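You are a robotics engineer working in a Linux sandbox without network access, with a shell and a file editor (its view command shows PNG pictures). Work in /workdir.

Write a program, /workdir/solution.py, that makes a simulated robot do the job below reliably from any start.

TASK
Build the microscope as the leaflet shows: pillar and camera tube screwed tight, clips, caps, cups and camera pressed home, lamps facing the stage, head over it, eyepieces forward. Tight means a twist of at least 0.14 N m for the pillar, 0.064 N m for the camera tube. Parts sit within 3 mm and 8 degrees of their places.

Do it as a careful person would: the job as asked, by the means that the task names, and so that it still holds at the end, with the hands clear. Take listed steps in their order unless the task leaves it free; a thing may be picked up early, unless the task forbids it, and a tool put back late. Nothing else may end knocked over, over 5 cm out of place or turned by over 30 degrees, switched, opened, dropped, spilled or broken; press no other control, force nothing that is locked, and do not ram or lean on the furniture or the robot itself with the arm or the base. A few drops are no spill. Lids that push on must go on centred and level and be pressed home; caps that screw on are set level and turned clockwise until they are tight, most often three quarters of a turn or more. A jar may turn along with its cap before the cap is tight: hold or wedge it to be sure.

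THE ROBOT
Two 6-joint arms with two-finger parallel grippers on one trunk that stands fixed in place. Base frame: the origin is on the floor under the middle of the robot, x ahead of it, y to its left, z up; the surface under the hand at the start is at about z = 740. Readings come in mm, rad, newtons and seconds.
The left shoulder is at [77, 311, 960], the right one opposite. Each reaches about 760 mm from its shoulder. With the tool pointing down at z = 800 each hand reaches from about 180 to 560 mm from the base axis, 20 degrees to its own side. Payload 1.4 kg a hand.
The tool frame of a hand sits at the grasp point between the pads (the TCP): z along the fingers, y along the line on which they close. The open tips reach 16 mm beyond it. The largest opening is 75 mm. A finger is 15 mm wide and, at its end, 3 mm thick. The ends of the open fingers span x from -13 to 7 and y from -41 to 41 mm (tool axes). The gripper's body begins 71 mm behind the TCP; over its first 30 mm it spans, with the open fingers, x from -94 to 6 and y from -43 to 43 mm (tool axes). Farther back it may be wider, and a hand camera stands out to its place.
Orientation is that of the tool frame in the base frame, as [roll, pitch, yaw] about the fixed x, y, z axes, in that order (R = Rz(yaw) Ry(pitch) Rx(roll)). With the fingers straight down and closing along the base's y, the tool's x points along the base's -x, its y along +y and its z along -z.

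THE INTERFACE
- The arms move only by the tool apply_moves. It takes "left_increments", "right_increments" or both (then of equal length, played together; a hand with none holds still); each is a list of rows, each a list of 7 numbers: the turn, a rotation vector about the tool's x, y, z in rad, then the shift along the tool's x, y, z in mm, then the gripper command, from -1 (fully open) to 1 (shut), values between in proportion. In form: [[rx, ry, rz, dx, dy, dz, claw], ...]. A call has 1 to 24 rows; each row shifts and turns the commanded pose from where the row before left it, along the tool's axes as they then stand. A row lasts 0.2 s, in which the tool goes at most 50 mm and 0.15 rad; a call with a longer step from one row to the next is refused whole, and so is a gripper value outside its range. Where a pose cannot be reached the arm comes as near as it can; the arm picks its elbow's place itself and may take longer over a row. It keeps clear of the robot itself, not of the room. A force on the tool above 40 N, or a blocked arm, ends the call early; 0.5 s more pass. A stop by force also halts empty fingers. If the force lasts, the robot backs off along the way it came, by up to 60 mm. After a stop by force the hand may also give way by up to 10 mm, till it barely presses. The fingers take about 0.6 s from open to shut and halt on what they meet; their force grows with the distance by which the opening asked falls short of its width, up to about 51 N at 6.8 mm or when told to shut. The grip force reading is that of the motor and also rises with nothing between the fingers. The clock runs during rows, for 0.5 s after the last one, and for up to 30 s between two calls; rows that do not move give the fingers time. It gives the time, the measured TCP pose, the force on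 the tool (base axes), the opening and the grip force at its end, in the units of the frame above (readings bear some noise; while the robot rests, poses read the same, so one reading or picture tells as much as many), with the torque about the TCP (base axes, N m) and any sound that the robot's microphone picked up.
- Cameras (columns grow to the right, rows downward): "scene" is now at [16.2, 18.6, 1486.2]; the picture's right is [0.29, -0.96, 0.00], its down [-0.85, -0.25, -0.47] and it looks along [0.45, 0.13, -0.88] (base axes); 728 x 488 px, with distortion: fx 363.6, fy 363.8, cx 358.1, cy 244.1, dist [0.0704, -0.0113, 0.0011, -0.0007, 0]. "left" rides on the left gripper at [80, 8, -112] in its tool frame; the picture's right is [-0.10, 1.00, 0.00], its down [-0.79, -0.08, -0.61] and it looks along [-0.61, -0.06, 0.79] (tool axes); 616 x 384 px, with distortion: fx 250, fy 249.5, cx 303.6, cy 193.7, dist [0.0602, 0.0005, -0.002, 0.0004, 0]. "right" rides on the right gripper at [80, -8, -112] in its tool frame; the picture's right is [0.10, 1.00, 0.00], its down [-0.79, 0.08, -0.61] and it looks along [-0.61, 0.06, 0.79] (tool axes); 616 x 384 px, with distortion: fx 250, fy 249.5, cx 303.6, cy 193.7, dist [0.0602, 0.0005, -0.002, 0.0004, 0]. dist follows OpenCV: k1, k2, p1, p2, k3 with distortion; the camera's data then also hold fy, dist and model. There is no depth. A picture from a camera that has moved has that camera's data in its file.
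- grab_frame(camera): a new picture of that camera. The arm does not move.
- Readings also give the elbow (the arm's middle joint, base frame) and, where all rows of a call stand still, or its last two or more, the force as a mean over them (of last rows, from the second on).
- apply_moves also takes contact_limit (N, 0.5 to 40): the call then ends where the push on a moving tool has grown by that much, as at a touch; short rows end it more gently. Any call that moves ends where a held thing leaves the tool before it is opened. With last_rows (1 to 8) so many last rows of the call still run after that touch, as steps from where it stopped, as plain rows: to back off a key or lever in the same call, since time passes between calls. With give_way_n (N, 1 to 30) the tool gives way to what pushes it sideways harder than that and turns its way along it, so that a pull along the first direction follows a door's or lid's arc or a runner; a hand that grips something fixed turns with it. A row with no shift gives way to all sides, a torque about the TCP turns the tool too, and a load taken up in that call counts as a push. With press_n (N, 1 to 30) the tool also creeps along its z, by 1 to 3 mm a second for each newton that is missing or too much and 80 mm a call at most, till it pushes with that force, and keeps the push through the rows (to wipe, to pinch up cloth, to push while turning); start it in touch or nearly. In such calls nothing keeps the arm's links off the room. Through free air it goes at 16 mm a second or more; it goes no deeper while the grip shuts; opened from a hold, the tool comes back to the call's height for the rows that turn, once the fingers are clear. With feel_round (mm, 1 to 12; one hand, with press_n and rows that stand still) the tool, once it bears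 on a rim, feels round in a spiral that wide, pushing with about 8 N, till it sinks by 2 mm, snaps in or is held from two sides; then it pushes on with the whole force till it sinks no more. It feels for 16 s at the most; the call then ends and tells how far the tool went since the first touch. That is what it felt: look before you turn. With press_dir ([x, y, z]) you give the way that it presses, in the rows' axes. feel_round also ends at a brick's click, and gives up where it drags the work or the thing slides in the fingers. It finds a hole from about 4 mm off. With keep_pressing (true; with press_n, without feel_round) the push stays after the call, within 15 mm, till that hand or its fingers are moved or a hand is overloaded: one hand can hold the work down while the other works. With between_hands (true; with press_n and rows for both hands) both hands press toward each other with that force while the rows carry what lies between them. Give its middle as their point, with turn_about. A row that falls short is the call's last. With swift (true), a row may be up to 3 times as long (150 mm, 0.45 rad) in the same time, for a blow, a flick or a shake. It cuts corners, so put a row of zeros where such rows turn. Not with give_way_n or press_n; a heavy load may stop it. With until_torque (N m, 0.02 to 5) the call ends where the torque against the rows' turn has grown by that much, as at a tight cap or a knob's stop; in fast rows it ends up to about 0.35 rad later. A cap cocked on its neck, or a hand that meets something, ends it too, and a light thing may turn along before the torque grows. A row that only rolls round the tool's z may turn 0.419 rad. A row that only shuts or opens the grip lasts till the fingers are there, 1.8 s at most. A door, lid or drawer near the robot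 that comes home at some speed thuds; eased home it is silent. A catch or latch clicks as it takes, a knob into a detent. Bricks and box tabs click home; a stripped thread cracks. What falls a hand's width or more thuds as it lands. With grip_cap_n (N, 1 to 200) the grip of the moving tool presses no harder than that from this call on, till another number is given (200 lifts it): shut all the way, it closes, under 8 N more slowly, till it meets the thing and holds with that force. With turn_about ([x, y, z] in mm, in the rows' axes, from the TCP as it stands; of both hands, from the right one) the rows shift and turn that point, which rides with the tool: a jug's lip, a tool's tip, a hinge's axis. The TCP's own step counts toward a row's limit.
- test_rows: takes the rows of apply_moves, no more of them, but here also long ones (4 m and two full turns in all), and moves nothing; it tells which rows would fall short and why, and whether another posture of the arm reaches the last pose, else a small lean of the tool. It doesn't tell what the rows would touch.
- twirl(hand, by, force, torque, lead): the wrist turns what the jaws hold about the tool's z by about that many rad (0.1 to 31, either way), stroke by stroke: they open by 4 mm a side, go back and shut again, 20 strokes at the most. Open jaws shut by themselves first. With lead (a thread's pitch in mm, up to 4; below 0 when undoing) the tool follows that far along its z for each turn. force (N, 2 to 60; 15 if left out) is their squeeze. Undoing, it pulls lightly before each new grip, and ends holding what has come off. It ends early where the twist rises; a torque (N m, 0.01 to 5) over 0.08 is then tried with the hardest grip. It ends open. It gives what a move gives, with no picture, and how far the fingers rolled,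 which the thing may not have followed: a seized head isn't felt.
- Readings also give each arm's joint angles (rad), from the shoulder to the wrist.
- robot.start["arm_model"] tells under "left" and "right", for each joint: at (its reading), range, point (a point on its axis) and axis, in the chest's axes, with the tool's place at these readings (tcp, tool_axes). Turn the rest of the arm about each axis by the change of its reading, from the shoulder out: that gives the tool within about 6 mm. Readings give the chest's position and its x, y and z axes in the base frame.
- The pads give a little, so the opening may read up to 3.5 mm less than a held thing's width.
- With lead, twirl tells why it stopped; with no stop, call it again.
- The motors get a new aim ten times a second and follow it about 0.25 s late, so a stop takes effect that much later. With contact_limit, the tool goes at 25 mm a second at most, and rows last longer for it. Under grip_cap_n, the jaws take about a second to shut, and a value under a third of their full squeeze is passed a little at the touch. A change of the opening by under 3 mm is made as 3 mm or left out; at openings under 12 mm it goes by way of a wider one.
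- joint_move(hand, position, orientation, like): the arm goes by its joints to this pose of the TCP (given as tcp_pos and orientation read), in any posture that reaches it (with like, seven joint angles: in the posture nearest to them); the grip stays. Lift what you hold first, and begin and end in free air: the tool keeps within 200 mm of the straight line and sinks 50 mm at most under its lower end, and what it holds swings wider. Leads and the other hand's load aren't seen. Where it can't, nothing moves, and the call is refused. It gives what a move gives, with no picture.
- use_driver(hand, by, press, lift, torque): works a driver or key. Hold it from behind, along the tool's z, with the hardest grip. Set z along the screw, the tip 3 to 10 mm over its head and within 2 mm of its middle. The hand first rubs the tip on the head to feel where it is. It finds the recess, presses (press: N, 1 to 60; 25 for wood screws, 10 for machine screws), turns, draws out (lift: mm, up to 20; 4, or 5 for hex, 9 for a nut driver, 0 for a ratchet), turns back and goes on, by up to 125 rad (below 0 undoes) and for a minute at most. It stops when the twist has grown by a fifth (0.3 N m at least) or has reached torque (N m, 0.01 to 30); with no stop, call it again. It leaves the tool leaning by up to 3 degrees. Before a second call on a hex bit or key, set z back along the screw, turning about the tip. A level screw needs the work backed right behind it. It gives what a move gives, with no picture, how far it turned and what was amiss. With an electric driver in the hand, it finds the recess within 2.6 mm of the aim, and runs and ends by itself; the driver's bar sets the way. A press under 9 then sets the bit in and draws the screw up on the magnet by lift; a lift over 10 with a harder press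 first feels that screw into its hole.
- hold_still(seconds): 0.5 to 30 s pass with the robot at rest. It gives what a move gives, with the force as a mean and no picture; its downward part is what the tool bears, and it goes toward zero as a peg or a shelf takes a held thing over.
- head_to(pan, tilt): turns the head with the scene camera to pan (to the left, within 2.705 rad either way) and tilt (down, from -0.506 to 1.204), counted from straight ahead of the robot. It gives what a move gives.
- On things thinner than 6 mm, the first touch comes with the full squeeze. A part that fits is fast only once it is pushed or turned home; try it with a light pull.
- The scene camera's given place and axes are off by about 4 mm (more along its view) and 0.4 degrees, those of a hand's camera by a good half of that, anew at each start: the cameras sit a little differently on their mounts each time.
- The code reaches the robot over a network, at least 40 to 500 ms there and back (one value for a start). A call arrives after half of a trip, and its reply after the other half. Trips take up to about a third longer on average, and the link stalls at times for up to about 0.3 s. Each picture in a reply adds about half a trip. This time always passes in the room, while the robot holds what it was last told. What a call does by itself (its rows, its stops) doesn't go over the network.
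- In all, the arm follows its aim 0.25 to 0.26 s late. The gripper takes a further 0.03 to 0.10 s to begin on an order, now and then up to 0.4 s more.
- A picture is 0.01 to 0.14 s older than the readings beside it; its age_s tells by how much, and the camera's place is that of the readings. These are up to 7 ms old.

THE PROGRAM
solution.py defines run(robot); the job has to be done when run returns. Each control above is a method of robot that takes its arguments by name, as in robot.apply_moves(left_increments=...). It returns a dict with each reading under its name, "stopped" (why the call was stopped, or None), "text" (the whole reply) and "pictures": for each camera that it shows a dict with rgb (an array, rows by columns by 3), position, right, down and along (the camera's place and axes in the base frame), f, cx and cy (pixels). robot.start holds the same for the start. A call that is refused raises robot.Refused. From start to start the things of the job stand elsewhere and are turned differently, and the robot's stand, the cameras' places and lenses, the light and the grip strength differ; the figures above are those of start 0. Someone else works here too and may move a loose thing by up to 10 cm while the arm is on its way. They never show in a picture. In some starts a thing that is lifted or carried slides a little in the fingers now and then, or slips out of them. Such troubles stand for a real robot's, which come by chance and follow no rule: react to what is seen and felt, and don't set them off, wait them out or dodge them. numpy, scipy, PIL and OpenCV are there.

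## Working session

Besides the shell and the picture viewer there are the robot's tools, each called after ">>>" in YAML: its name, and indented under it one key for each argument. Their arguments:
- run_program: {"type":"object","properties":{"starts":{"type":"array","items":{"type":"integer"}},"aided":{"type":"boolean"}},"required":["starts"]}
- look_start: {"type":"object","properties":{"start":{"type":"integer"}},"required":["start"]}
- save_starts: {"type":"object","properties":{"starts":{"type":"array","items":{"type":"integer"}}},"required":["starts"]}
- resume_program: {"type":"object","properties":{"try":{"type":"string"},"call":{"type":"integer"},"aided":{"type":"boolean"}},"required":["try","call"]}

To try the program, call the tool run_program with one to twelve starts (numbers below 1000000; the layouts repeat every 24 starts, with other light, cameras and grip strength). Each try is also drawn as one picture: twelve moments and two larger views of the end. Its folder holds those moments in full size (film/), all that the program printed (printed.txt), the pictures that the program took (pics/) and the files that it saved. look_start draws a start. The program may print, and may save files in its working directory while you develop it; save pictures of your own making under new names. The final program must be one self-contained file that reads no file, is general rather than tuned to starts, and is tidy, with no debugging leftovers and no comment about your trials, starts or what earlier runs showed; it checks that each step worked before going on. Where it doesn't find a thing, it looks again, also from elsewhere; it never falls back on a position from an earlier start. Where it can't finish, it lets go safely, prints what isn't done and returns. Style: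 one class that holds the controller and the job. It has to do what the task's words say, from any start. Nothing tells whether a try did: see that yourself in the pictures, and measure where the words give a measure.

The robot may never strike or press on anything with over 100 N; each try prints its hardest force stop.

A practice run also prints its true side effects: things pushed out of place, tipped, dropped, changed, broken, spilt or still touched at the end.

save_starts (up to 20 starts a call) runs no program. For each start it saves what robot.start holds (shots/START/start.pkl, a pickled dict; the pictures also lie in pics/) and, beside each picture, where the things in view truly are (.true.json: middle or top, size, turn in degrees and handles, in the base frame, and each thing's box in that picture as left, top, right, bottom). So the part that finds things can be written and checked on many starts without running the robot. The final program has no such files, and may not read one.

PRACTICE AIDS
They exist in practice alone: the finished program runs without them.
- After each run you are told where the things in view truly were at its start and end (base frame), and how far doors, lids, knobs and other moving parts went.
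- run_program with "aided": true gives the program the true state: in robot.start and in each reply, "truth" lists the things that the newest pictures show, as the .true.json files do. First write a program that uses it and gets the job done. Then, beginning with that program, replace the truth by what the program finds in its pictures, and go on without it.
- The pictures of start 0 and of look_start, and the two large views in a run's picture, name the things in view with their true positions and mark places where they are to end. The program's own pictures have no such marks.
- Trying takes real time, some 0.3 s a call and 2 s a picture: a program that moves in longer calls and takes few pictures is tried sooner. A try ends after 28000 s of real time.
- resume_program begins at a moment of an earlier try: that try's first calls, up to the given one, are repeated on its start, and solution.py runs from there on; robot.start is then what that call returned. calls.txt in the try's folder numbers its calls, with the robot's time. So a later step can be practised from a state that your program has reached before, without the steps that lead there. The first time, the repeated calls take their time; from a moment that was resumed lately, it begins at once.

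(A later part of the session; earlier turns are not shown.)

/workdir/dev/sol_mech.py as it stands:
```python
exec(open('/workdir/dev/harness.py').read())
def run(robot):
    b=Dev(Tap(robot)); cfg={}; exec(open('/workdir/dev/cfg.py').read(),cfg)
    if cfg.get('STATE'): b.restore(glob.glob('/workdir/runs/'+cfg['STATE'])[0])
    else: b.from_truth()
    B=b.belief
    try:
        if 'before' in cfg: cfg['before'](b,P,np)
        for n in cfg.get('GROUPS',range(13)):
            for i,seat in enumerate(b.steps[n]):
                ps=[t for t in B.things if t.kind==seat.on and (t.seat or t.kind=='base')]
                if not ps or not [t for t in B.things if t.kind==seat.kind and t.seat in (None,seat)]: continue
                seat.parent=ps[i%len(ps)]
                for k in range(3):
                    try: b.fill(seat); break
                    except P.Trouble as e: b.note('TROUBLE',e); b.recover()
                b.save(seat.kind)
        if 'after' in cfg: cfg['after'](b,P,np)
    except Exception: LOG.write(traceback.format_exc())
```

View /workdir/tmp/m.png

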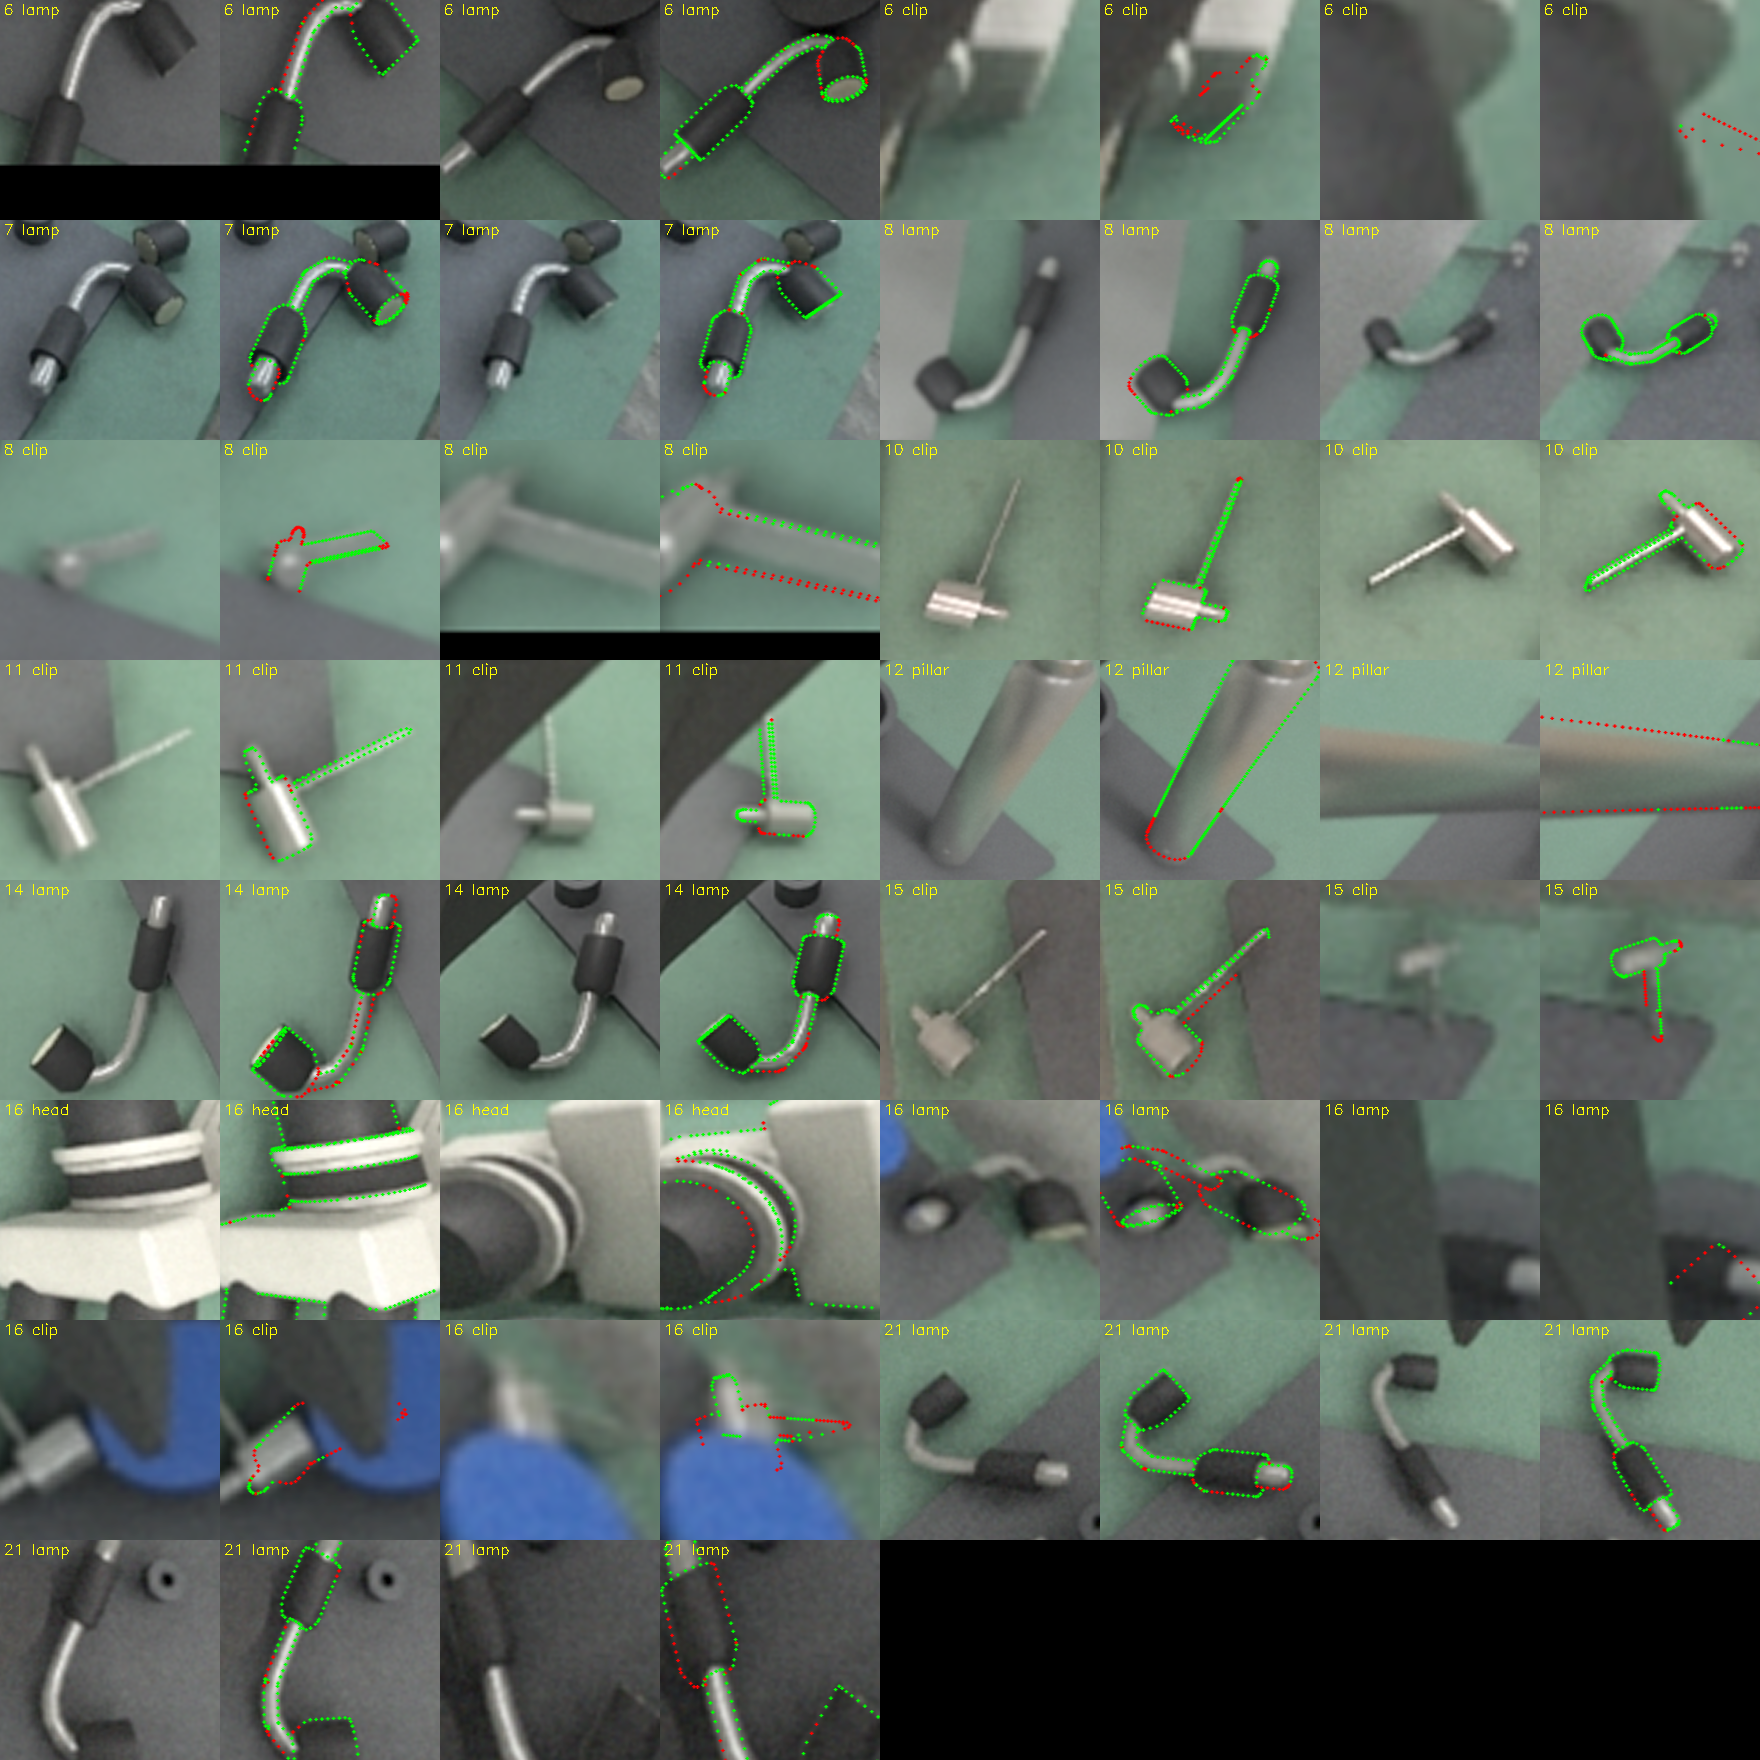

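```bash
cd /workdir; wc -l src/*.py dev/harness.py dev/lib.py dev/show.py dev/sol_mech.py; cat src/a_geometry.py src/b_shapes.py
```

```text
   103 src/a_geometry.py
   175 src/b_shapes.py
    95 src/c_parts.py
   190 src/d_picture.py
   130 src/e_kinematics.py
   235 src/f_belief.py
   131 src/g_grips.py
   299 src/h_space.py
   288 src/i_finder.py
   237 src/k_control.py
    56 src/l_seeing.py
   355 src/m_job.py
    88 dev/harness.py
    73 dev/lib.py
    21 dev/show.py
    19 dev/sol_mech.py
  2495 total
import contextlib
import functools
import math
from types import SimpleNamespace

import cv2
import numpy as np
from scipy.ndimage import map_coordinates
from scipy.sparse.csgraph import dijkstra
from scipy.spatial import ConvexHull
from scipy.spatial.distance import cdist
from scipy.spatial.transform import Rotation

X, Y, Z = np.eye(3)
DEG = math.pi / 180


# ---------------------------------------------------------------- rigid motions (mm, rad)

def unit(v):
    v = np.asarray(v, float)
    return v / np.maximum(np.linalg.norm(v, axis=-1, keepdims=True), 1e-12)


def cross(a, b):
    a, b = np.asarray(a), np.asarray(b)
    return a[..., [1, 2, 0]] * b[..., [2, 0, 1]] - a[..., [2, 0, 1]] * b[..., [1, 2, 0]]


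def rot(vector):
    return cv2.Rodrigues(np.array(vector, float))[0]


def rotvec(matrix):
    r = matrix[:3, :3]
    v = np.array([r[2, 1] - r[1, 2], r[0, 2] - r[2, 0], r[1, 0] - r[0, 1]]) / 2
    sine, cosine = math.sqrt(v @ v), (r[0, 0] + r[1, 1] + r[2, 2] - 1) / 2
    if cosine < -0.99:
        return Rotation.from_matrix(r).as_rotvec()
    return v * (math.atan2(sine, cosine) / sine) if sine > 1e-12 else v


def frame(place=(0, 0, 0), axes=None):
    pose = np.eye(4)
    pose[:3, 3] = place
    if axes is not None:
        pose[:3, :3] = axes
    return pose


def inverse(pose):
    return frame(-pose[:3, :3].T @ pose[:3, 3], pose[:3, :3].T)


def apply(pose, points):
    return np.asarray(points, float) @ pose[:3, :3].T + pose[:3, 3]


def shifted(pose, by):
    return frame(pose[:3, 3] + by, pose[:3, :3])


def turned(pose, vector, about):
    r = rot(vector)
    return frame(about + r @ (pose[:3, 3] - about), r @ pose[:3, :3])


def nudged(pose, step):
    """The pose shifted by step[:3] and turned in place by step[3:], both in the outer frame's axes."""
    return frame(pose[:3, 3] + step[:3], rot(step[3:]) @ pose[:3, :3])


def difference(pose, other):
    """The step that nudges other onto pose."""
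    return np.concatenate([pose[:3, 3] - other[:3, 3], rotvec(pose[:3, :3] @ other[:3, :3].T)])


def lever(arm):
    """Maps a step at one point to the same motion at a point that lies by arm from it."""
    m = np.eye(6)
    m[:3, 3:] = [[0, arm[2], -arm[1]], [-arm[2], 0, arm[0]], [arm[1], -arm[0], 0]]
    return m


def swing(a, b):
    """The shortest turn from direction a to direction b, as a rotation vector."""
    axis = cross(unit(a), unit(b))
    return unit(axis) * math.atan2(np.linalg.norm(axis), unit(a) @ unit(b))


def angle(a, b):
    return math.acos(min(1.0, max(-1.0, unit(a) @ unit(b))))


def square(axes):
    u, _, v = np.linalg.svd(axes)
    return u @ v


def wrap(a):
    return (a + math.pi) % (2 * math.pi) - math.pi


# ---------------------------------------------------------------- shapes made of turned and flat-sided pieces

MAT, WHITE, BLACK, METAL, BLUE, TRAY, CREAM, HAND, NOTHING = range(9)
COLOURS = np.array([[100, 148, 122], [210, 212, 206], [48, 49, 50], [160, 165, 162], [45, 92, 175],
                    [88, 90, 100], [215, 220, 180], [52, 55, 54], [130, 140, 135]], float)


def lathe(profile, at=(0, 0, 0), axis=Z):
    """A turned piece: (radius, height, material up to the next point) round its section."""
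    return "lathe", np.array(profile, float), np.array(at, float), unit(axis)


def rod(start, end, radius, material):
    length = np.linalg.norm(np.subtract(end, start))
    section = [(0, 0), (radius, 0), (radius, length), (0, length)]
    return lathe([(r, z, material) for r, z in section], start, np.subtract(end, start))


def solid(corners, material, rounding=0.0):
    return "solid", np.array(corners, float), material, rounding


def block(low, high, material, rounding=0.0, pose=None):
    corners = [(x, y, z) for x in (low[0] + rounding, high[0] - rounding) for y in (low[1] + rounding, high[1] - rounding)
               for z in (low[2] + rounding, high[2] - rounding)]
    return solid(corners if pose is None else apply(pose, corners), material, rounding)


class Shape:
    """Gives a thing's outlines as seen from any point, what rays meet on it and how far points are from it."""

    def __init__(self, *pieces, bores=(), spacing=2.5):
        self.bores = bores
        self.lathes = [piece[1:] for piece in pieces if piece[0] == "lathe"]
        self.templates = {}
        cones, self.solids, rims, flanks, ridges, cloud = [], [], [], [], [], []
        for piece in pieces:
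            if piece[0] == "lathe":
                self._add_lathe(*piece[1:], spacing, cones, rims, flanks, cloud)
            else:
                self._add_solid(*piece[1:], spacing, ridges, cloud)
        self.cones = np.array(cones).reshape(-1, 11)
        self.rims = np.concatenate(rims) if rims else np.zeros((0, 6))
        self.flanks = np.concatenate(flanks) if flanks else np.zeros((0, 8))
        self.ridges = np.concatenate(ridges) if ridges else np.zeros((0, 13))
        self.cloud = np.concatenate(cloud)
        self.sparse = self.cloud[np.unique((self.cloud / 9).round(), axis=0, return_index=True)[1]]
        self.low, self.high = self.cloud.min(0), self.cloud.max(0)
        self.middle = (self.low + self.high) / 2
        hull = ConvexHull(self.cloud).equations
        self.hull = hull[:, :3], -hull[:, 3] - hull[:, :3] @ self.sparse.mean(0)
        self.radius = np.linalg.norm(self.cloud - self.middle, axis=1).max() + 1

    @staticmethod
    def _add_lathe(profile, at, axis, spacing, cones, rims, flanks, cloud):
        u = unit(cross(axis, X if abs(axis[0]) < 0.9 else Y))
        v = cross(axis, u)

        def ring(radius, height, step):
            a = np.linspace(0, 2 * math.pi, int(np.clip(2 * math.pi * radius / step, 12, 72)), endpoint=False)[:, None]
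            return at + height * axis + radius * (np.cos(a) * u + np.sin(a) * v), np.cos(a) * v - np.sin(a) * u

        for radius, height, _ in profile:
            if radius > 0:
                rims.append(np.hstack(ring(radius, height, spacing)))
        for (r0, z0, material), (r1, z1, _) in zip(profile, profile[1:]):
            cones.append([*at, *axis, r0, z0, r1, z1, material])
            for f in np.linspace(0, 1, int(math.hypot(r1 - r0, z1 - z0) / 6) + 2):
                cloud.append(ring(r0 + f * (r1 - r0), z0 + f * (z1 - z0), 6)[0])
            if abs(z1 - z0) > 1.4:
                count = max(1, int(abs(z1 - z0) / spacing))
                f = (np.arange(count)[:, None] + 0.5) / count
                flanks.append(np.hstack([at + (z0 + f * (z1 - z0)) * axis, np.tile(axis, (count, 1)),
                                         r0 + f * (r1 - r0), np.full((count, 1), (r1 - r0) / (z1 - z0))]))

    def _add_solid(self, corners, material, rounding, spacing, ridges, cloud):
        hull = ConvexHull(corners)
        planes = np.unique(hull.equations.round(5), axis=0)
        planes[:, 3] -= 0.7 * rounding
        self.solids.append((planes, material))
        found = []
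        for i, near in enumerate(hull.neighbors):
            for j in near[near > i]:
                n0, n1 = hull.equations[i, :3], hull.equations[j, :3]
                if n0 @ n1 < 0.9999:
                    found.append((tuple(np.intersect1d(hull.simplices[i], hull.simplices[j])), n0, n1))
        for ends, n0, n1 in sorted(found, key=lambda edge: edge[0]):
            a, b = corners[list(ends)]
            count = int(np.clip(np.linalg.norm(b - a) / spacing, 1, 48))
            points = a + (np.arange(count)[:, None] + 0.5) / count * (b - a)
            ridges.append(np.hstack([points, np.tile([*unit(b - a), *n0, *n1, rounding], (count, 1))]))
            cloud.append(np.vstack([a, points[::2], b]) + rounding * unit(n0 + n1))

    def outline(self, eye):
        """Points on the edges that an eye may see, their directions, and which of them exist for this eye."""
        middle, axis, radius, slope = self.flanks[:, :3], self.flanks[:, 3:6], self.flanks[:, 6:7], self.flanks[:, 7:8]
        up = ((eye - middle) * axis).sum(1, keepdims=True)
        out = eye - middle - up * axis
        cosine = (radius + slope * up) / np.maximum(np.linalg.norm(out, axis=1, keepdims=True), 1e-6)
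        sine = np.sqrt(np.maximum(1 - cosine ** 2, 0))
        sides = [cosine * unit(out) + way * sine * cross(axis, unit(out)) for way in (1, -1)]
        point, along, n0, n1 = (self.ridges[:, i:i + 3] for i in (0, 3, 6, 9))
        normal = unit(cross(along, point - eye))
        normal *= np.sign((normal * (n0 + n1)).sum(1, keepdims=True))
        grazed = (((eye - point) * n0).sum(1) > 0) != (((eye - point) * n1).sum(1) > 0)
        normal[~grazed] = unit(n0 + n1)[~grazed]
        points = [self.rims[:, :3], *(middle + radius * side for side in sides), point + self.ridges[:, 12:] * normal]
        directions = [self.rims[:, 3:], *(unit(axis + slope * side) for side in sides), along]
        exists = [np.ones(len(self.rims), bool), sine[:, 0] > 0, sine[:, 0] > 0, grazed | (self.ridges[:, 12] == 0)]
        return np.concatenate(points), np.concatenate(directions), np.concatenate(exists)

    def cast(self, eye, rays):
        """How far each unit ray from the eye goes to this shape, and the material it meets."""
        depth, material = np.full(len(rays), np.inf), np.full(len(rays), NOTHING)
        gap = self.middle - eye
        ahead = rays @ gap
        near = np.flatnonzero((gap @ gap - ahead ** 2 < self.radius ** 2) & (ahead > -self.radius))
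        if not len(near):
            return depth, material
        rays, hits, kinds = rays[near], [], []
        with np.errstate(all="ignore"):
            if len(self.cones):
                start, axis = eye - self.cones[:, :3], self.cones[:, 3:6]
                r0, z0, r1, z1, kind = self.cones[:, 6:].T
                height, climb = (start * axis).sum(1), rays @ axis.T
                a, b, c = 1 - climb ** 2, rays @ start.T - height * climb, (start ** 2).sum(1) - height ** 2
                flat = np.abs(z1 - z0) < 1e-2
                t = (z0[flat] - height[flat]) / climb[:, flat]
                off = (a[:, flat] * t + 2 * b[:, flat]) * t + c[flat]
                hits.append(np.where((t > 0) & ((off - r0[flat] ** 2) * (off - r1[flat] ** 2) <= 0), t, np.inf))
                kinds.append(kind[flat])
                r0, z0, r1, z1, height, climb = r0[~flat], z0[~flat], r1[~flat], z1[~flat], height[~flat], climb[:, ~flat]
                slope = (r1 - r0) / (z1 - z0)
                wide, widen = r0 + slope * (height - z0), slope * climb
                a, b, c = a[:, ~flat] - widen ** 2, b[:, ~flat] - wide * widen, c[~flat] - wide ** 2
                root = np.sqrt(b * b - a * c)
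                for t in ((-b - root) / a, (-b + root) / a):
                    z = height + t * climb
                    hits.append(np.where((t > 0) & ((z - z0) * (z - z1) <= 0), t, np.inf))
                    kinds.append(kind[~flat])
            for planes, kind in self.solids:
                closing = rays @ planes[:, :3].T
                t = -(planes[:, :3] @ eye + planes[:, 3]) / closing
                enter = np.where(closing < 0, t, -np.inf).max(1)
                met = (enter > 0) & (enter < np.where(closing >= 0, t, np.inf).min(1))
                for x, y, radius in self.bores:
                    met &= np.hypot(eye[0] + enter * rays[:, 0] - x, eye[1] + enter * rays[:, 1] - y) > radius
                hits.append(np.where(met, enter, np.inf)[:, None])
                kinds.append([kind])
        hits = np.hstack(hits)
        first = hits.argmin(1)
        depth[near] = hits[np.arange(len(near)), first]
        material[near] = np.concatenate(kinds)[first]
        return depth, material

    def distance(self, points):
        """The distance of points from the surface, below zero inside."""
        least = np.full(len(points), np.inf)
        for profile, at, axis in self.lathes:
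            z = ((points - at) @ axis)[:, None]
            r = np.sqrt(np.maximum(((points - at) ** 2).sum(1, keepdims=True) - z * z, 0)) - profile[:-1, 0]
            z = z - profile[:-1, 1]
            dr, dz = np.diff(profile[:, :2], axis=0).T
            f = np.clip((r * dr + z * dz) / (dr * dr + dz * dz + 1e-9), 0, 1)
            inside = (((z >= 0) != (z >= dz)) & ((z * dr - r * dz) * dz > 0)).sum(1) % 2
            least = np.minimum(least, np.sqrt(((r - f * dr) ** 2 + (z - f * dz) ** 2).min(1)) * (1 - 2 * inside))
        for planes, _ in self.solids:
            out = points @ planes[:, :3].T + planes[:, 3]
            out = np.linalg.norm(np.maximum(out, 0), axis=1) + np.minimum(out.max(1), 0)
            for x, y, radius in self.bores:
                out = np.maximum(out, radius - np.hypot(points[:, 0] - x, points[:, 1] - y))
            least = np.minimum(least, out)
        return least
```

```bash
cd /workdir; cat src/c_parts.py
```

```text
# ---------------------------------------------------------------- the kit

DECK = 22.0
TUBE_AXIS = np.array([0, -math.sin(30 * DEG), math.cos(30 * DEG)])


def ring(inner, outer, height, material, at=(0, 0, 0)):
    return lathe([(r, z, material) for r, z in ((inner, 0), (outer, 0), (outer, height), (inner, height), (inner, 0))], at)


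def socket(x, y, mouth, bore):
    section = [(0, 0), (mouth, 0), (mouth, DECK), (bore, DECK - 2), (bore, DECK - 10), (0, DECK - 10)]
    return lathe([(r, z, BLACK) for r, z in section], (x, y, 0))


def post(x, y, radius, bore, height):
    return lathe([(0, 0, TRAY), (radius, 0, TRAY), (radius, height, TRAY), (bore, height, TRAY), (bore, 6, TRAY),
                  (0, 6, TRAY)], (x, y, 0))


SOCKETS = [(x, 10, 4.4, 2.2) for x in (-22, 22)] + [(x, 22, 6.4, 4.2) for x in (-64, 64)]
GOOSENECK = [(0, 0, 24.5), (0, -0.3, 45.6), (0, -6, 56.7), (0, -20.7, 61.1)]
SHAPES = {
    "base": Shape(
        block((-85, -110, 0), (85, 110, DECK), WHITE), *(socket(*s) for s in SOCKETS),
        lathe([(0, 0, WHITE), (30.3, 0, WHITE), (30.3, DECK, BLACK), (30.2, DECK - 3.5, BLACK), (20.1, DECK - 3.5, WHITE),
               (20.1, DECK - 6.5, WHITE), (13.8, DECK - 6.5, CREAM), (0, DECK - 6.5, CREAM)], (0, -30, 0)),
        lathe([(0, DECK, WHITE), (18, DECK, WHITE), (18, 30, WHITE), (4.2, 30, METAL), (4.2, 40.5, METAL), (0, 40.5, METAL)],
              (0, 75, 0)),
        bores=[s[:3] for s in SOCKETS] + [(0, -30, 30.2)]),
    "filter": Shape(rod((0, 0, 0), (0, 0, 3), 20, BLUE)),
    "plate": Shape(rod((0, 0, 0), (0, 0, 5), 30, BLACK)),
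    "clip": Shape(
        lathe([(r, z, METAL) for r, z in ((0, -8), (1.2, -8), (1.9, -6.5), (1.9, 0), (5.5, 0), (5.5, 13.5), (4.5, 14.5),
                                          (0, 14.5))]),
        block((-4.2, -38.8, 2.2), (4.2, -4.5, 3.2), METAL), spacing=1.5),
    "lamp": Shape(
        lathe([(0, -11, METAL), (3, -11, METAL), (4, -9.5, METAL), (4, 0, BLACK), (7.3, 0, BLACK), (7.3, 20.5, BLACK),
               (5.2, 24.5, BLACK), (0, 24.5, BLACK)]),
        *(rod(a, b, 2.4, METAL) for a, b in zip(GOOSENECK, GOOSENECK[1:])),
        lathe([(0, 0, BLACK), (4.8, 0, BLACK), (8.5, 6.4, BLACK), (8.5, 20.5, BLACK), (7.3, 20.5, CREAM), (0, 20.5, CREAM)],
              (0, -15.2, 59.7), (0, -math.cos(32 * DEG), -math.sin(32 * DEG))), spacing=2),
    "pillar": Shape(lathe([(r, z, METAL) for r, z in ((0, 13), (4.3, 13), (4.3, 0), (11, 0), (11, 148.8), (9, 150.8),
                                                      (7.2, 150.8), (7.2, 158), (0, 158))])),
    "sleeve": Shape(ring(11.5, 16, 70, BLACK)),
    "arm": Shape(
        ring(11.8, 22.2, 46, WHITE), ring(27, 34.2, 17.5, WHITE, (0, -105.5, 0)),
        block((-17, -58.5, 0), (17, -14, 46), WHITE, 1), block((-15, -76.5, 0), (15, -56, 17.6), WHITE, 1),
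        *(lathe([(0, 17, BLACK), (14.35, 17, BLACK), (14.35, 31, BLACK), (13.3, 32, BLACK), (0, 32, BLACK)],
                (0, -39.4, 26.7), way * X) for way in (1, -1))),
    "cap": Shape(lathe([(r, z, BLACK) for r, z in ((0, 8), (7.3, 8), (7.3, 0), (13, 0), (13, 12.2), (11.1, 16), (0, 16))]),
                 spacing=2),
    "head": Shape(
        lathe([(0, -33, BLACK), (20.5, -33, BLACK), (25, -23, BLACK), (25, 0, WHITE), (32, 0, WHITE), (32, 6, WHITE),
               (29.4, 11, BLACK), (29.4, 23, WHITE), (29.4, 27.4, WHITE), (0, 27.4, WHITE)]),
        block((-28, -26, 27.4), (28, 32, 61), WHITE, 3), block((-45, -56.5, 30), (45, -20.5, 56.5), WHITE, 3),
        lathe([(0, 61, METAL), (10, 61, METAL), (10, 67.5, METAL), (7.2, 67.5, BLACK), (0, 67.5, BLACK)], (0, 8, 0)),
        *(lathe([(r, z, BLACK) for r, z in ((0, -42), (15, -42), (15, 0), (12, 0), (12, -21), (0, -21))],
                (x, -56.4, 82.7), TUBE_AXIS) for x in (-28, 28))),
    "tube": Shape(lathe([(0, 10, BLACK), (10, 10, METAL), (10, 0, METAL), (15, 0, METAL), (15, 13.4, BLACK),
                         (15, 27.1, METAL), (15, 32.1, METAL), (14, 33.1, METAL), (10.2, 33.1, BLACK), (10.2, 39.3, BLACK),
                         (0, 39.3, BLACK)]), spacing=2),
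    "camera": Shape(
        block((-19, -19, 6), (19, 19, 36), BLUE, 2.3), ring(10.4, 15, 6, BLACK), rod((0, 0, 35), (0, 0, 36.1), 9, BLACK),
        spacing=2),
    "eyepiece": Shape(lathe([(0, -19.5, METAL), (11.3, -19.5, METAL), (11.3, 0, BLACK), (14.5, 0, BLACK), (14.5, 23.3, BLACK),
                             (12.5, 23.3, BLACK), (12.5, 26.4, BLACK), (11.2, 27.9, BLACK), (10.2, 27.9, WHITE),
                             (7.1, 27.9, BLACK), (0, 27.9, BLACK)]), spacing=2),
    "cup": Shape(lathe([(r, z, BLACK) for r, z in ((12.4, 0), (15.8, 0), (16.9, 13.5), (12.4, 13.5), (10, 6), (12.4, 5),
                                                   (12.4, 0))]), spacing=2),
    "wide tray": Shape(
        block((-120, -70, 0), (180, 70, 4.5), TRAY), rod((0, 0, 4.5), (0, 0, 14), 15, TRAY),
        rod((-80, 0, 4.5), (-80, 0, 14), 12, TRAY), post(71, 12, 7, 3, 19), post(116, 12, 7, 3, 19),
        post(159, 52, 9.5, 4.6, 21), post(159, -27, 9.5, 4.6, 21), spacing=4),
    "small tray": Shape(block((-170, -68, 0), (40, 52, 4.5), TRAY), ring(26, 32, 42, TRAY, (-100, 0, 0)), spacing=4),
    "leaflet": Shape(solid([(x, y, z) for x, z in ((0, 0), (190, 243), (196, 240), (196, 0)) for y in (-218, 218)], NOTHING), spacing=10),
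}
WEIGHTS = {"head": 0.35, "pillar": 0.15, "arm": 0.15}


def finger(way):
    cuts = [[(x, way * y, z) for x in (7.5, back) for y in (inner, outer)] for z, back, inner, outer in FINGER_SECTIONS]
    return Shape(solid(cuts[0] + cuts[1], HAND), solid(cuts[1] + cuts[2], HAND), solid(sum(cuts[2:], []), HAND), spacing=2)


FINGER_SECTIONS = [(16.2, -3, 0, 3), (-9, -24, 0.1, 6.8), (-36, -58, 2.3, 18.1), (-50, -93, 3.5, 24), (-68, -93, 4.5, 24)]
FINGERS = {way: finger(way) for way in (1, -1)}
GRIPPER = Shape(block((-94, -52, -101), (6, 52, -71), NOTHING), block((-2, -64, -72), (9, 64, -59), NOTHING),
                rod((-44, 0, -100), (-44, 0, -200), 38, NOTHING), block((-10, -14, -140), (98, 14, -127), NOTHING), spacing=50)
LINKS = [Shape(rod((0, 0, -45), (0, 0, length + 45), 52, NOTHING), spacing=50) for length in (264, 252, 74)]
BENCH = Shape(block((0, -600, 0), (1100, -45, 25), NOTHING), block((450, -600, 0), (1100, -60, 120), NOTHING), spacing=50)
TRUNK = Shape(block((-200, -405, 815), (157, 405, 897), NOTHING), rod((0, 0, 897), (0, 0, 1400), 35, NOTHING),
              *(rod((60, y, 897), (60, y, 1000), 55, NOTHING) for y in (300, -300)), spacing=50)
```

```bash
cd /workdir; cat src/f_belief.py
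```

```text
# ---------------------------------------------------------------- what is known of the arms and the things

OFFSET, FLEX, LASH, PLAY, FOOT, MOUNT = (slice(i, i + 6) for i in range(0, 36, 6))
PLAY_SPREAD = np.array([0.8, 0.9, 1.2, 2, 2, 2]) * 1e-3
ARM_ERRORS = np.concatenate([np.zeros(6), [0, 0.8, 0.3, 7.4, 9, 0], [-1.5, -0.5, -0.1, -0.5, 0, -1], np.zeros(18)]) * 1e-3
ARM_SPREAD = np.concatenate([[0.02, 0.02, 0.02, 0.05, 0.03, 0.04], [0, 0.001, 0.002, 0.005, 0.007, 0], np.full(6, 0.001),
                             PLAY_SPREAD, [14, 10, 8, 0.004, 0.006, 0.004], [1.8, 1.8, 2.5, 0.004, 0.004, 0.004]])
SCENE_SPREAD = np.array([4, 4, 7, 0.008, 0.008, 0.008])
FIRST = {"left": 0, "right": 36, "scene": 72, "things": 78}
KIT = ["leaflet", "base", "wide tray", "small tray", "head", "arm", "pillar", "sleeve", "camera", "plate", "filter",
       "tube", "eyepiece", "eyepiece", "cup", "cup", "cap", "lamp", "lamp", "clip", "clip"]
NOWHERE = frame([-1e4, 0, -1e4])


def both(axes):
    return np.kron(np.eye(2), axes[:3, :3])


def doubt(shift, turn):
    """The covariance of a step with these deviations in mm and degrees, one number or three for each."""
    return np.diag(np.concatenate([np.broadcast_to(shift, 3), np.broadcast_to(turn, 3) * DEG]) ** 2)


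class Thing:
    """A part or a fixture. Its pose counts from its holder: the room (None), a hand's name or another thing."""

    def __init__(self, kind):
        self.kind, self.shape, self.pose, self.holder = kind, SHAPES[kind], NOWHERE, None
        self.seat, self.pinched, self.clues, self.sure, self.turns = None, None, [], False, 0.0

    @property
    def lost(self):
        return self.holder is None and self.pose[2, 3] < 0


class Belief:
    """One Kalman filter over the errors of the arms and the cameras and the poses of all things."""

    def __init__(self):
        self.things, self.errors = [Thing(kind) for kind in KIT], np.concatenate([ARM_ERRORS, ARM_ERRORS, np.zeros(6)])
        self.covariance = np.diag(np.concatenate([ARM_SPREAD, ARM_SPREAD, SCENE_SPREAD, np.zeros(6 * len(KIT))]) ** 2)
        self.read, self.width, self.mounts, self.greens, self.mat, self.floor = {}, {}, {}, {}, None, TABLE
        self.way, self.push = ({hand: np.zeros(6) for hand in SIDE} for _ in range(2))

    def span(self, owner, part=slice(0, 6)):
        first = FIRST[owner] if isinstance(owner, str) else FIRST["things"] + 6 * self.things.index(owner)
        return slice(first + part.start, first + part.stop)

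    def take_reading(self, hand, joints, width):
        """An arm's play changes as it moves, so what was learnt of it fades."""
        kept = math.exp(-np.linalg.norm(joints - self.read.get(hand, joints)) / 0.35)
        span = self.span(hand, PLAY)
        self.errors[span] *= kept
        self.covariance[span] *= kept
        self.covariance[:, span] *= kept
        self.covariance[span, span] += (1 - kept ** 2) * np.diag(PLAY_SPREAD ** 2)
        self.way[hand] = np.clip(self.way[hand] + (joints - self.read.get(hand, joints)) / 0.0015, -1, 1)
        self.read[hand], self.width[hand] = joints, width

    def arms(self):
        return {hand: (self.read[hand], self.width[hand], self.way[hand], self.push[hand]) for hand in SIDE}

    def recall(self, arms):
        """Takes the arms to be as they were at another time."""
        for hand, (read, width, way, push) in arms.items():
            self.take_reading(hand, read, width)
            self.way[hand], self.push[hand] = way, push

    def state(self):
        return self.errors.copy(), self.covariance.copy(), [thing.pose for thing in self.things], self.arms()

    def restore(self, state):
        self.recall(state[3])
        self.errors, self.covariance = state[0].copy(), state[1].copy()
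        for thing, pose in zip(self.things, state[2]):
            thing.pose = pose

    def of(self, *kinds):
        return [thing for thing in self.things if thing.kind in kinds]

    def held(self, hand):
        return next((thing for thing in self.things if thing.holder == hand), None)

    def torques(self, hand, read):
        """What weighs on an arm's joints: itself, its load and the push that it gives."""
        return burden(hand, read, self.load(hand)) - self.push[hand]

    def load(self, hand):
        return sum(WEIGHTS.get(thing.kind, 0) for thing in self.things if thing.holder == hand)

    def bend(self, hand, read):
        """What has to be added to an arm's readings to get its true joint angles."""
        offset, flex, lash, play = (self.errors[self.span(hand, part)] for part in (OFFSET, FLEX, LASH, PLAY))
        return offset + flex * self.torques(hand, read) + lash * self.way[hand] + play

    def posture(self, hand):
        return self.read[hand] + self.bend(hand, self.read[hand])

    def foot(self, hand):
        """Takes an arm's nominal frame to the room's."""
        return nudged(frame(shoulder(hand)), self.errors[self.span(hand, FOOT)]) @ frame(-shoulder(hand))

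    def locate(self, owner):
        """The pose of a hand's tool or of a thing, and its step for a step of each of the filter's unknowns."""
        slopes = np.zeros((6, len(self.covariance)))
        if owner is None:
            return np.eye(4), slopes
        if isinstance(owner, str):
            joints, foot = self.posture(owner), self.foot(owner)
            pose, moves = foot @ forward(owner, joints), both(foot) @ jacobian(owner, joints)
            slopes[:, self.span(owner, OFFSET)] = slopes[:, self.span(owner, PLAY)] = moves
            slopes[:, self.span(owner, FLEX)] = moves * self.torques(owner, self.read[owner])
            slopes[:, self.span(owner, LASH)] = moves * self.way[owner]
            slopes[:, self.span(owner, FOOT)] = lever(pose[:3, 3] - shoulder(owner))
            return pose, slopes
        holder, slopes = self.locate(owner.holder)
        pose = holder @ owner.pose
        slopes = lever(pose[:3, 3] - holder[:3, 3]) @ slopes
        slopes[:, self.span(owner)] += both(pose)
        return pose, slopes

    def pose(self, owner):
        if owner is None:
            return np.eye(4)
        if isinstance(owner, str):
            return self.foot(owner) @ forward(owner, self.posture(owner))
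        return self.pose(owner.holder) @ owner.pose

    def camera(self, name, picture):
        if name == "scene":
            pose, slopes, span = picture.read, np.zeros((6, len(self.covariance))), self.span(name)
        else:
            tool, slopes = self.locate(name)
            mount = self.mounts.setdefault(name, inverse(forward(name, self.read[name])) @ picture.read)
            pose, span = tool @ mount, self.span(name, MOUNT)
            slopes = lever(pose[:3, 3] - tool[:3, 3]) @ slopes
        slopes[:, span] += both(pose)
        return pose @ nudged(np.eye(4), self.errors[span]), slopes

    def place(self, thing, pose, covariance=np.zeros((6, 6))):
        """Sets a thing down in the room; the covariance is that of a step of its middle, in the room's axes."""
        thing.holder = None
        self.pin(thing, pose, 0)
        self.loosen(thing, covariance)

    def loosen(self, thing, covariance, step=np.zeros(6)):
        """Allows that a thing has moved against its holder; counted as a step of its middle in the room's axes."""
        own = lever(-thing.shape.middle) @ both(self.pose(thing)).T
        self.covariance[self.span(thing), self.span(thing)] += own @ covariance @ own.T
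        thing.pose = thing.pose @ nudged(np.eye(4), own @ step)

    def in_grip(self, part, shift, turn):
        """The covariance of a step of a held part's middle, for deviations at the pinched point in the tool's axes."""
        moves = lever(self.pose(part)[:3, :3] @ (part.shape.middle - part.pinched)) @ both(self.pose(part.holder))
        return moves @ doubt(shift, turn) @ moves.T

    def pin(self, thing, pose, covariance):
        """Sets a thing's pose against its holder afresh; the covariance is that of a step in its own frame."""
        span, thing.pose = self.span(thing), pose
        self.covariance[span] = self.covariance[:, span] = 0
        self.covariance[span, span] = covariance

    def hand_over(self, thing, holder):
        """From now on a thing rides with another holder."""
        (pose, slopes), (base, base_slopes), span = self.locate(thing), self.locate(holder), self.span(thing)
        change = np.eye(len(self.covariance))
        change[span] = both(pose).T @ (slopes - lever(pose[:3, 3] - base[:3, 3]) @ base_slopes)
        self.covariance = change @ self.covariance @ change.T
        thing.holder, thing.pose = holder, inverse(base) @ pose

    def update(self, slopes, information, gradient, floor):
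        """Takes in evidence on the step that slopes stand for, which is never better than floor."""
        shared = self.covariance @ slopes.T
        gain = shared @ np.linalg.inv(np.eye(len(slopes)) + information @ (slopes @ shared + floor))
        change = gain @ gradient
        self.covariance -= gain @ information @ shared.T
        self.covariance = (self.covariance + self.covariance.T) / 2
        self.errors += change[:FIRST["things"]]
        for thing in self.things:
            thing.pose = thing.pose @ nudged(np.eye(4), change[self.span(thing)])

    def constrain(self, slopes, wanted, deviation):
        """Takes in that the steps which slopes stand for have these values."""
        information = np.diag(1 / np.broadcast_to(deviation, len(slopes)) ** 2)
        self.update(slopes, information, information @ wanted, 0)

    def between(self, thing, other, point):
        """The slopes of a thing's step against another thing or a hand, taken at a point of the room."""
        (a, slopes), (b, other_slopes) = self.locate(thing), self.locate(other)
        return lever(point - a[:3, 3]) @ slopes - lever(point - b[:3, 3]) @ other_slopes

    def scene(self, *hands):
        """The shapes and poses of all things, then of the four fingers, then of the rest of the robot."""
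        fingers, rest = [], [(TRUNK, np.eye(4))]
        for hand in hands or SIDE:
            tool, joints = self.pose(hand), apply(self.foot(hand), skeleton(hand, self.posture(hand))[1])
            fingers += [(FINGERS[way], tool @ frame(way * self.width[hand] / 2 * Y)) for way in (1, -1)]
            rest += [(link, frame(a, rot(swing(Z, b - a)))) for link, a, b in zip(LINKS, joints[1:], joints[2:])]
            rest.append((GRIPPER, tool))
        return [(thing.shape, self.pose(thing)) for thing in self.things] + fingers + rest

    def observe(self, name, picture, thing, least=0.42, extra=None):
        """Fits a thing, or with thing = 0 or 1 a finger of the camera's hand, and learns from it if it fits.

        Gives the share of its edges that were found, or None if it is out of sight. With extra, the thing may have
        moved by a step of that covariance, and nothing is learnt: the share comes with the step that was seen."""
        scene, (camera, camera_slopes) = self.scene(), self.camera(name, picture)
        if isinstance(thing, Thing):
            index, (pose, slopes) = self.things.index(thing), self.locate(thing)
        else:
            index, (tool, slopes) = len(self.things) + 2 * list(SIDE).index(name) + thing, self.locate(name)
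            pose = scene[index][1]
            slopes = lever(pose[:3, 3] - tool[:3, 3]) @ slopes
        shape = scene[index][0]
        slopes = slopes - lever(pose[:3, 3] - camera[:3, 3]) @ camera_slopes
        sight = apply(pose, shape.middle) - camera[:3, 3]
        blur = 0.2 + 0.12 * np.linalg.norm(sight) / picture.lens[0, 0]
        floor = doubt(blur, blur / shape.radius / DEG)
        floor[:3, :3] += np.outer(sight, sight) * (blur / shape.radius) ** 2
        to_origin = lever(-pose[:3, :3] @ shape.middle)
        floor = to_origin @ floor @ to_origin.T
        prior = slopes @ self.covariance @ slopes.T + floor + (0 if extra is None else to_origin @ extra @ to_origin.T)
        fit = align(picture, camera, scene, index, prior)
        if fit is None:
            return None
        step, information, gradient, share = fit
        if extra is not None:
            return share, lever(pose[:3, :3] @ shape.middle) @ step
        if step @ np.linalg.solve(prior, step) > 40:
            return 0.0
        if share > least:
            self.update(slopes, information, gradient, floor)
        return share
```

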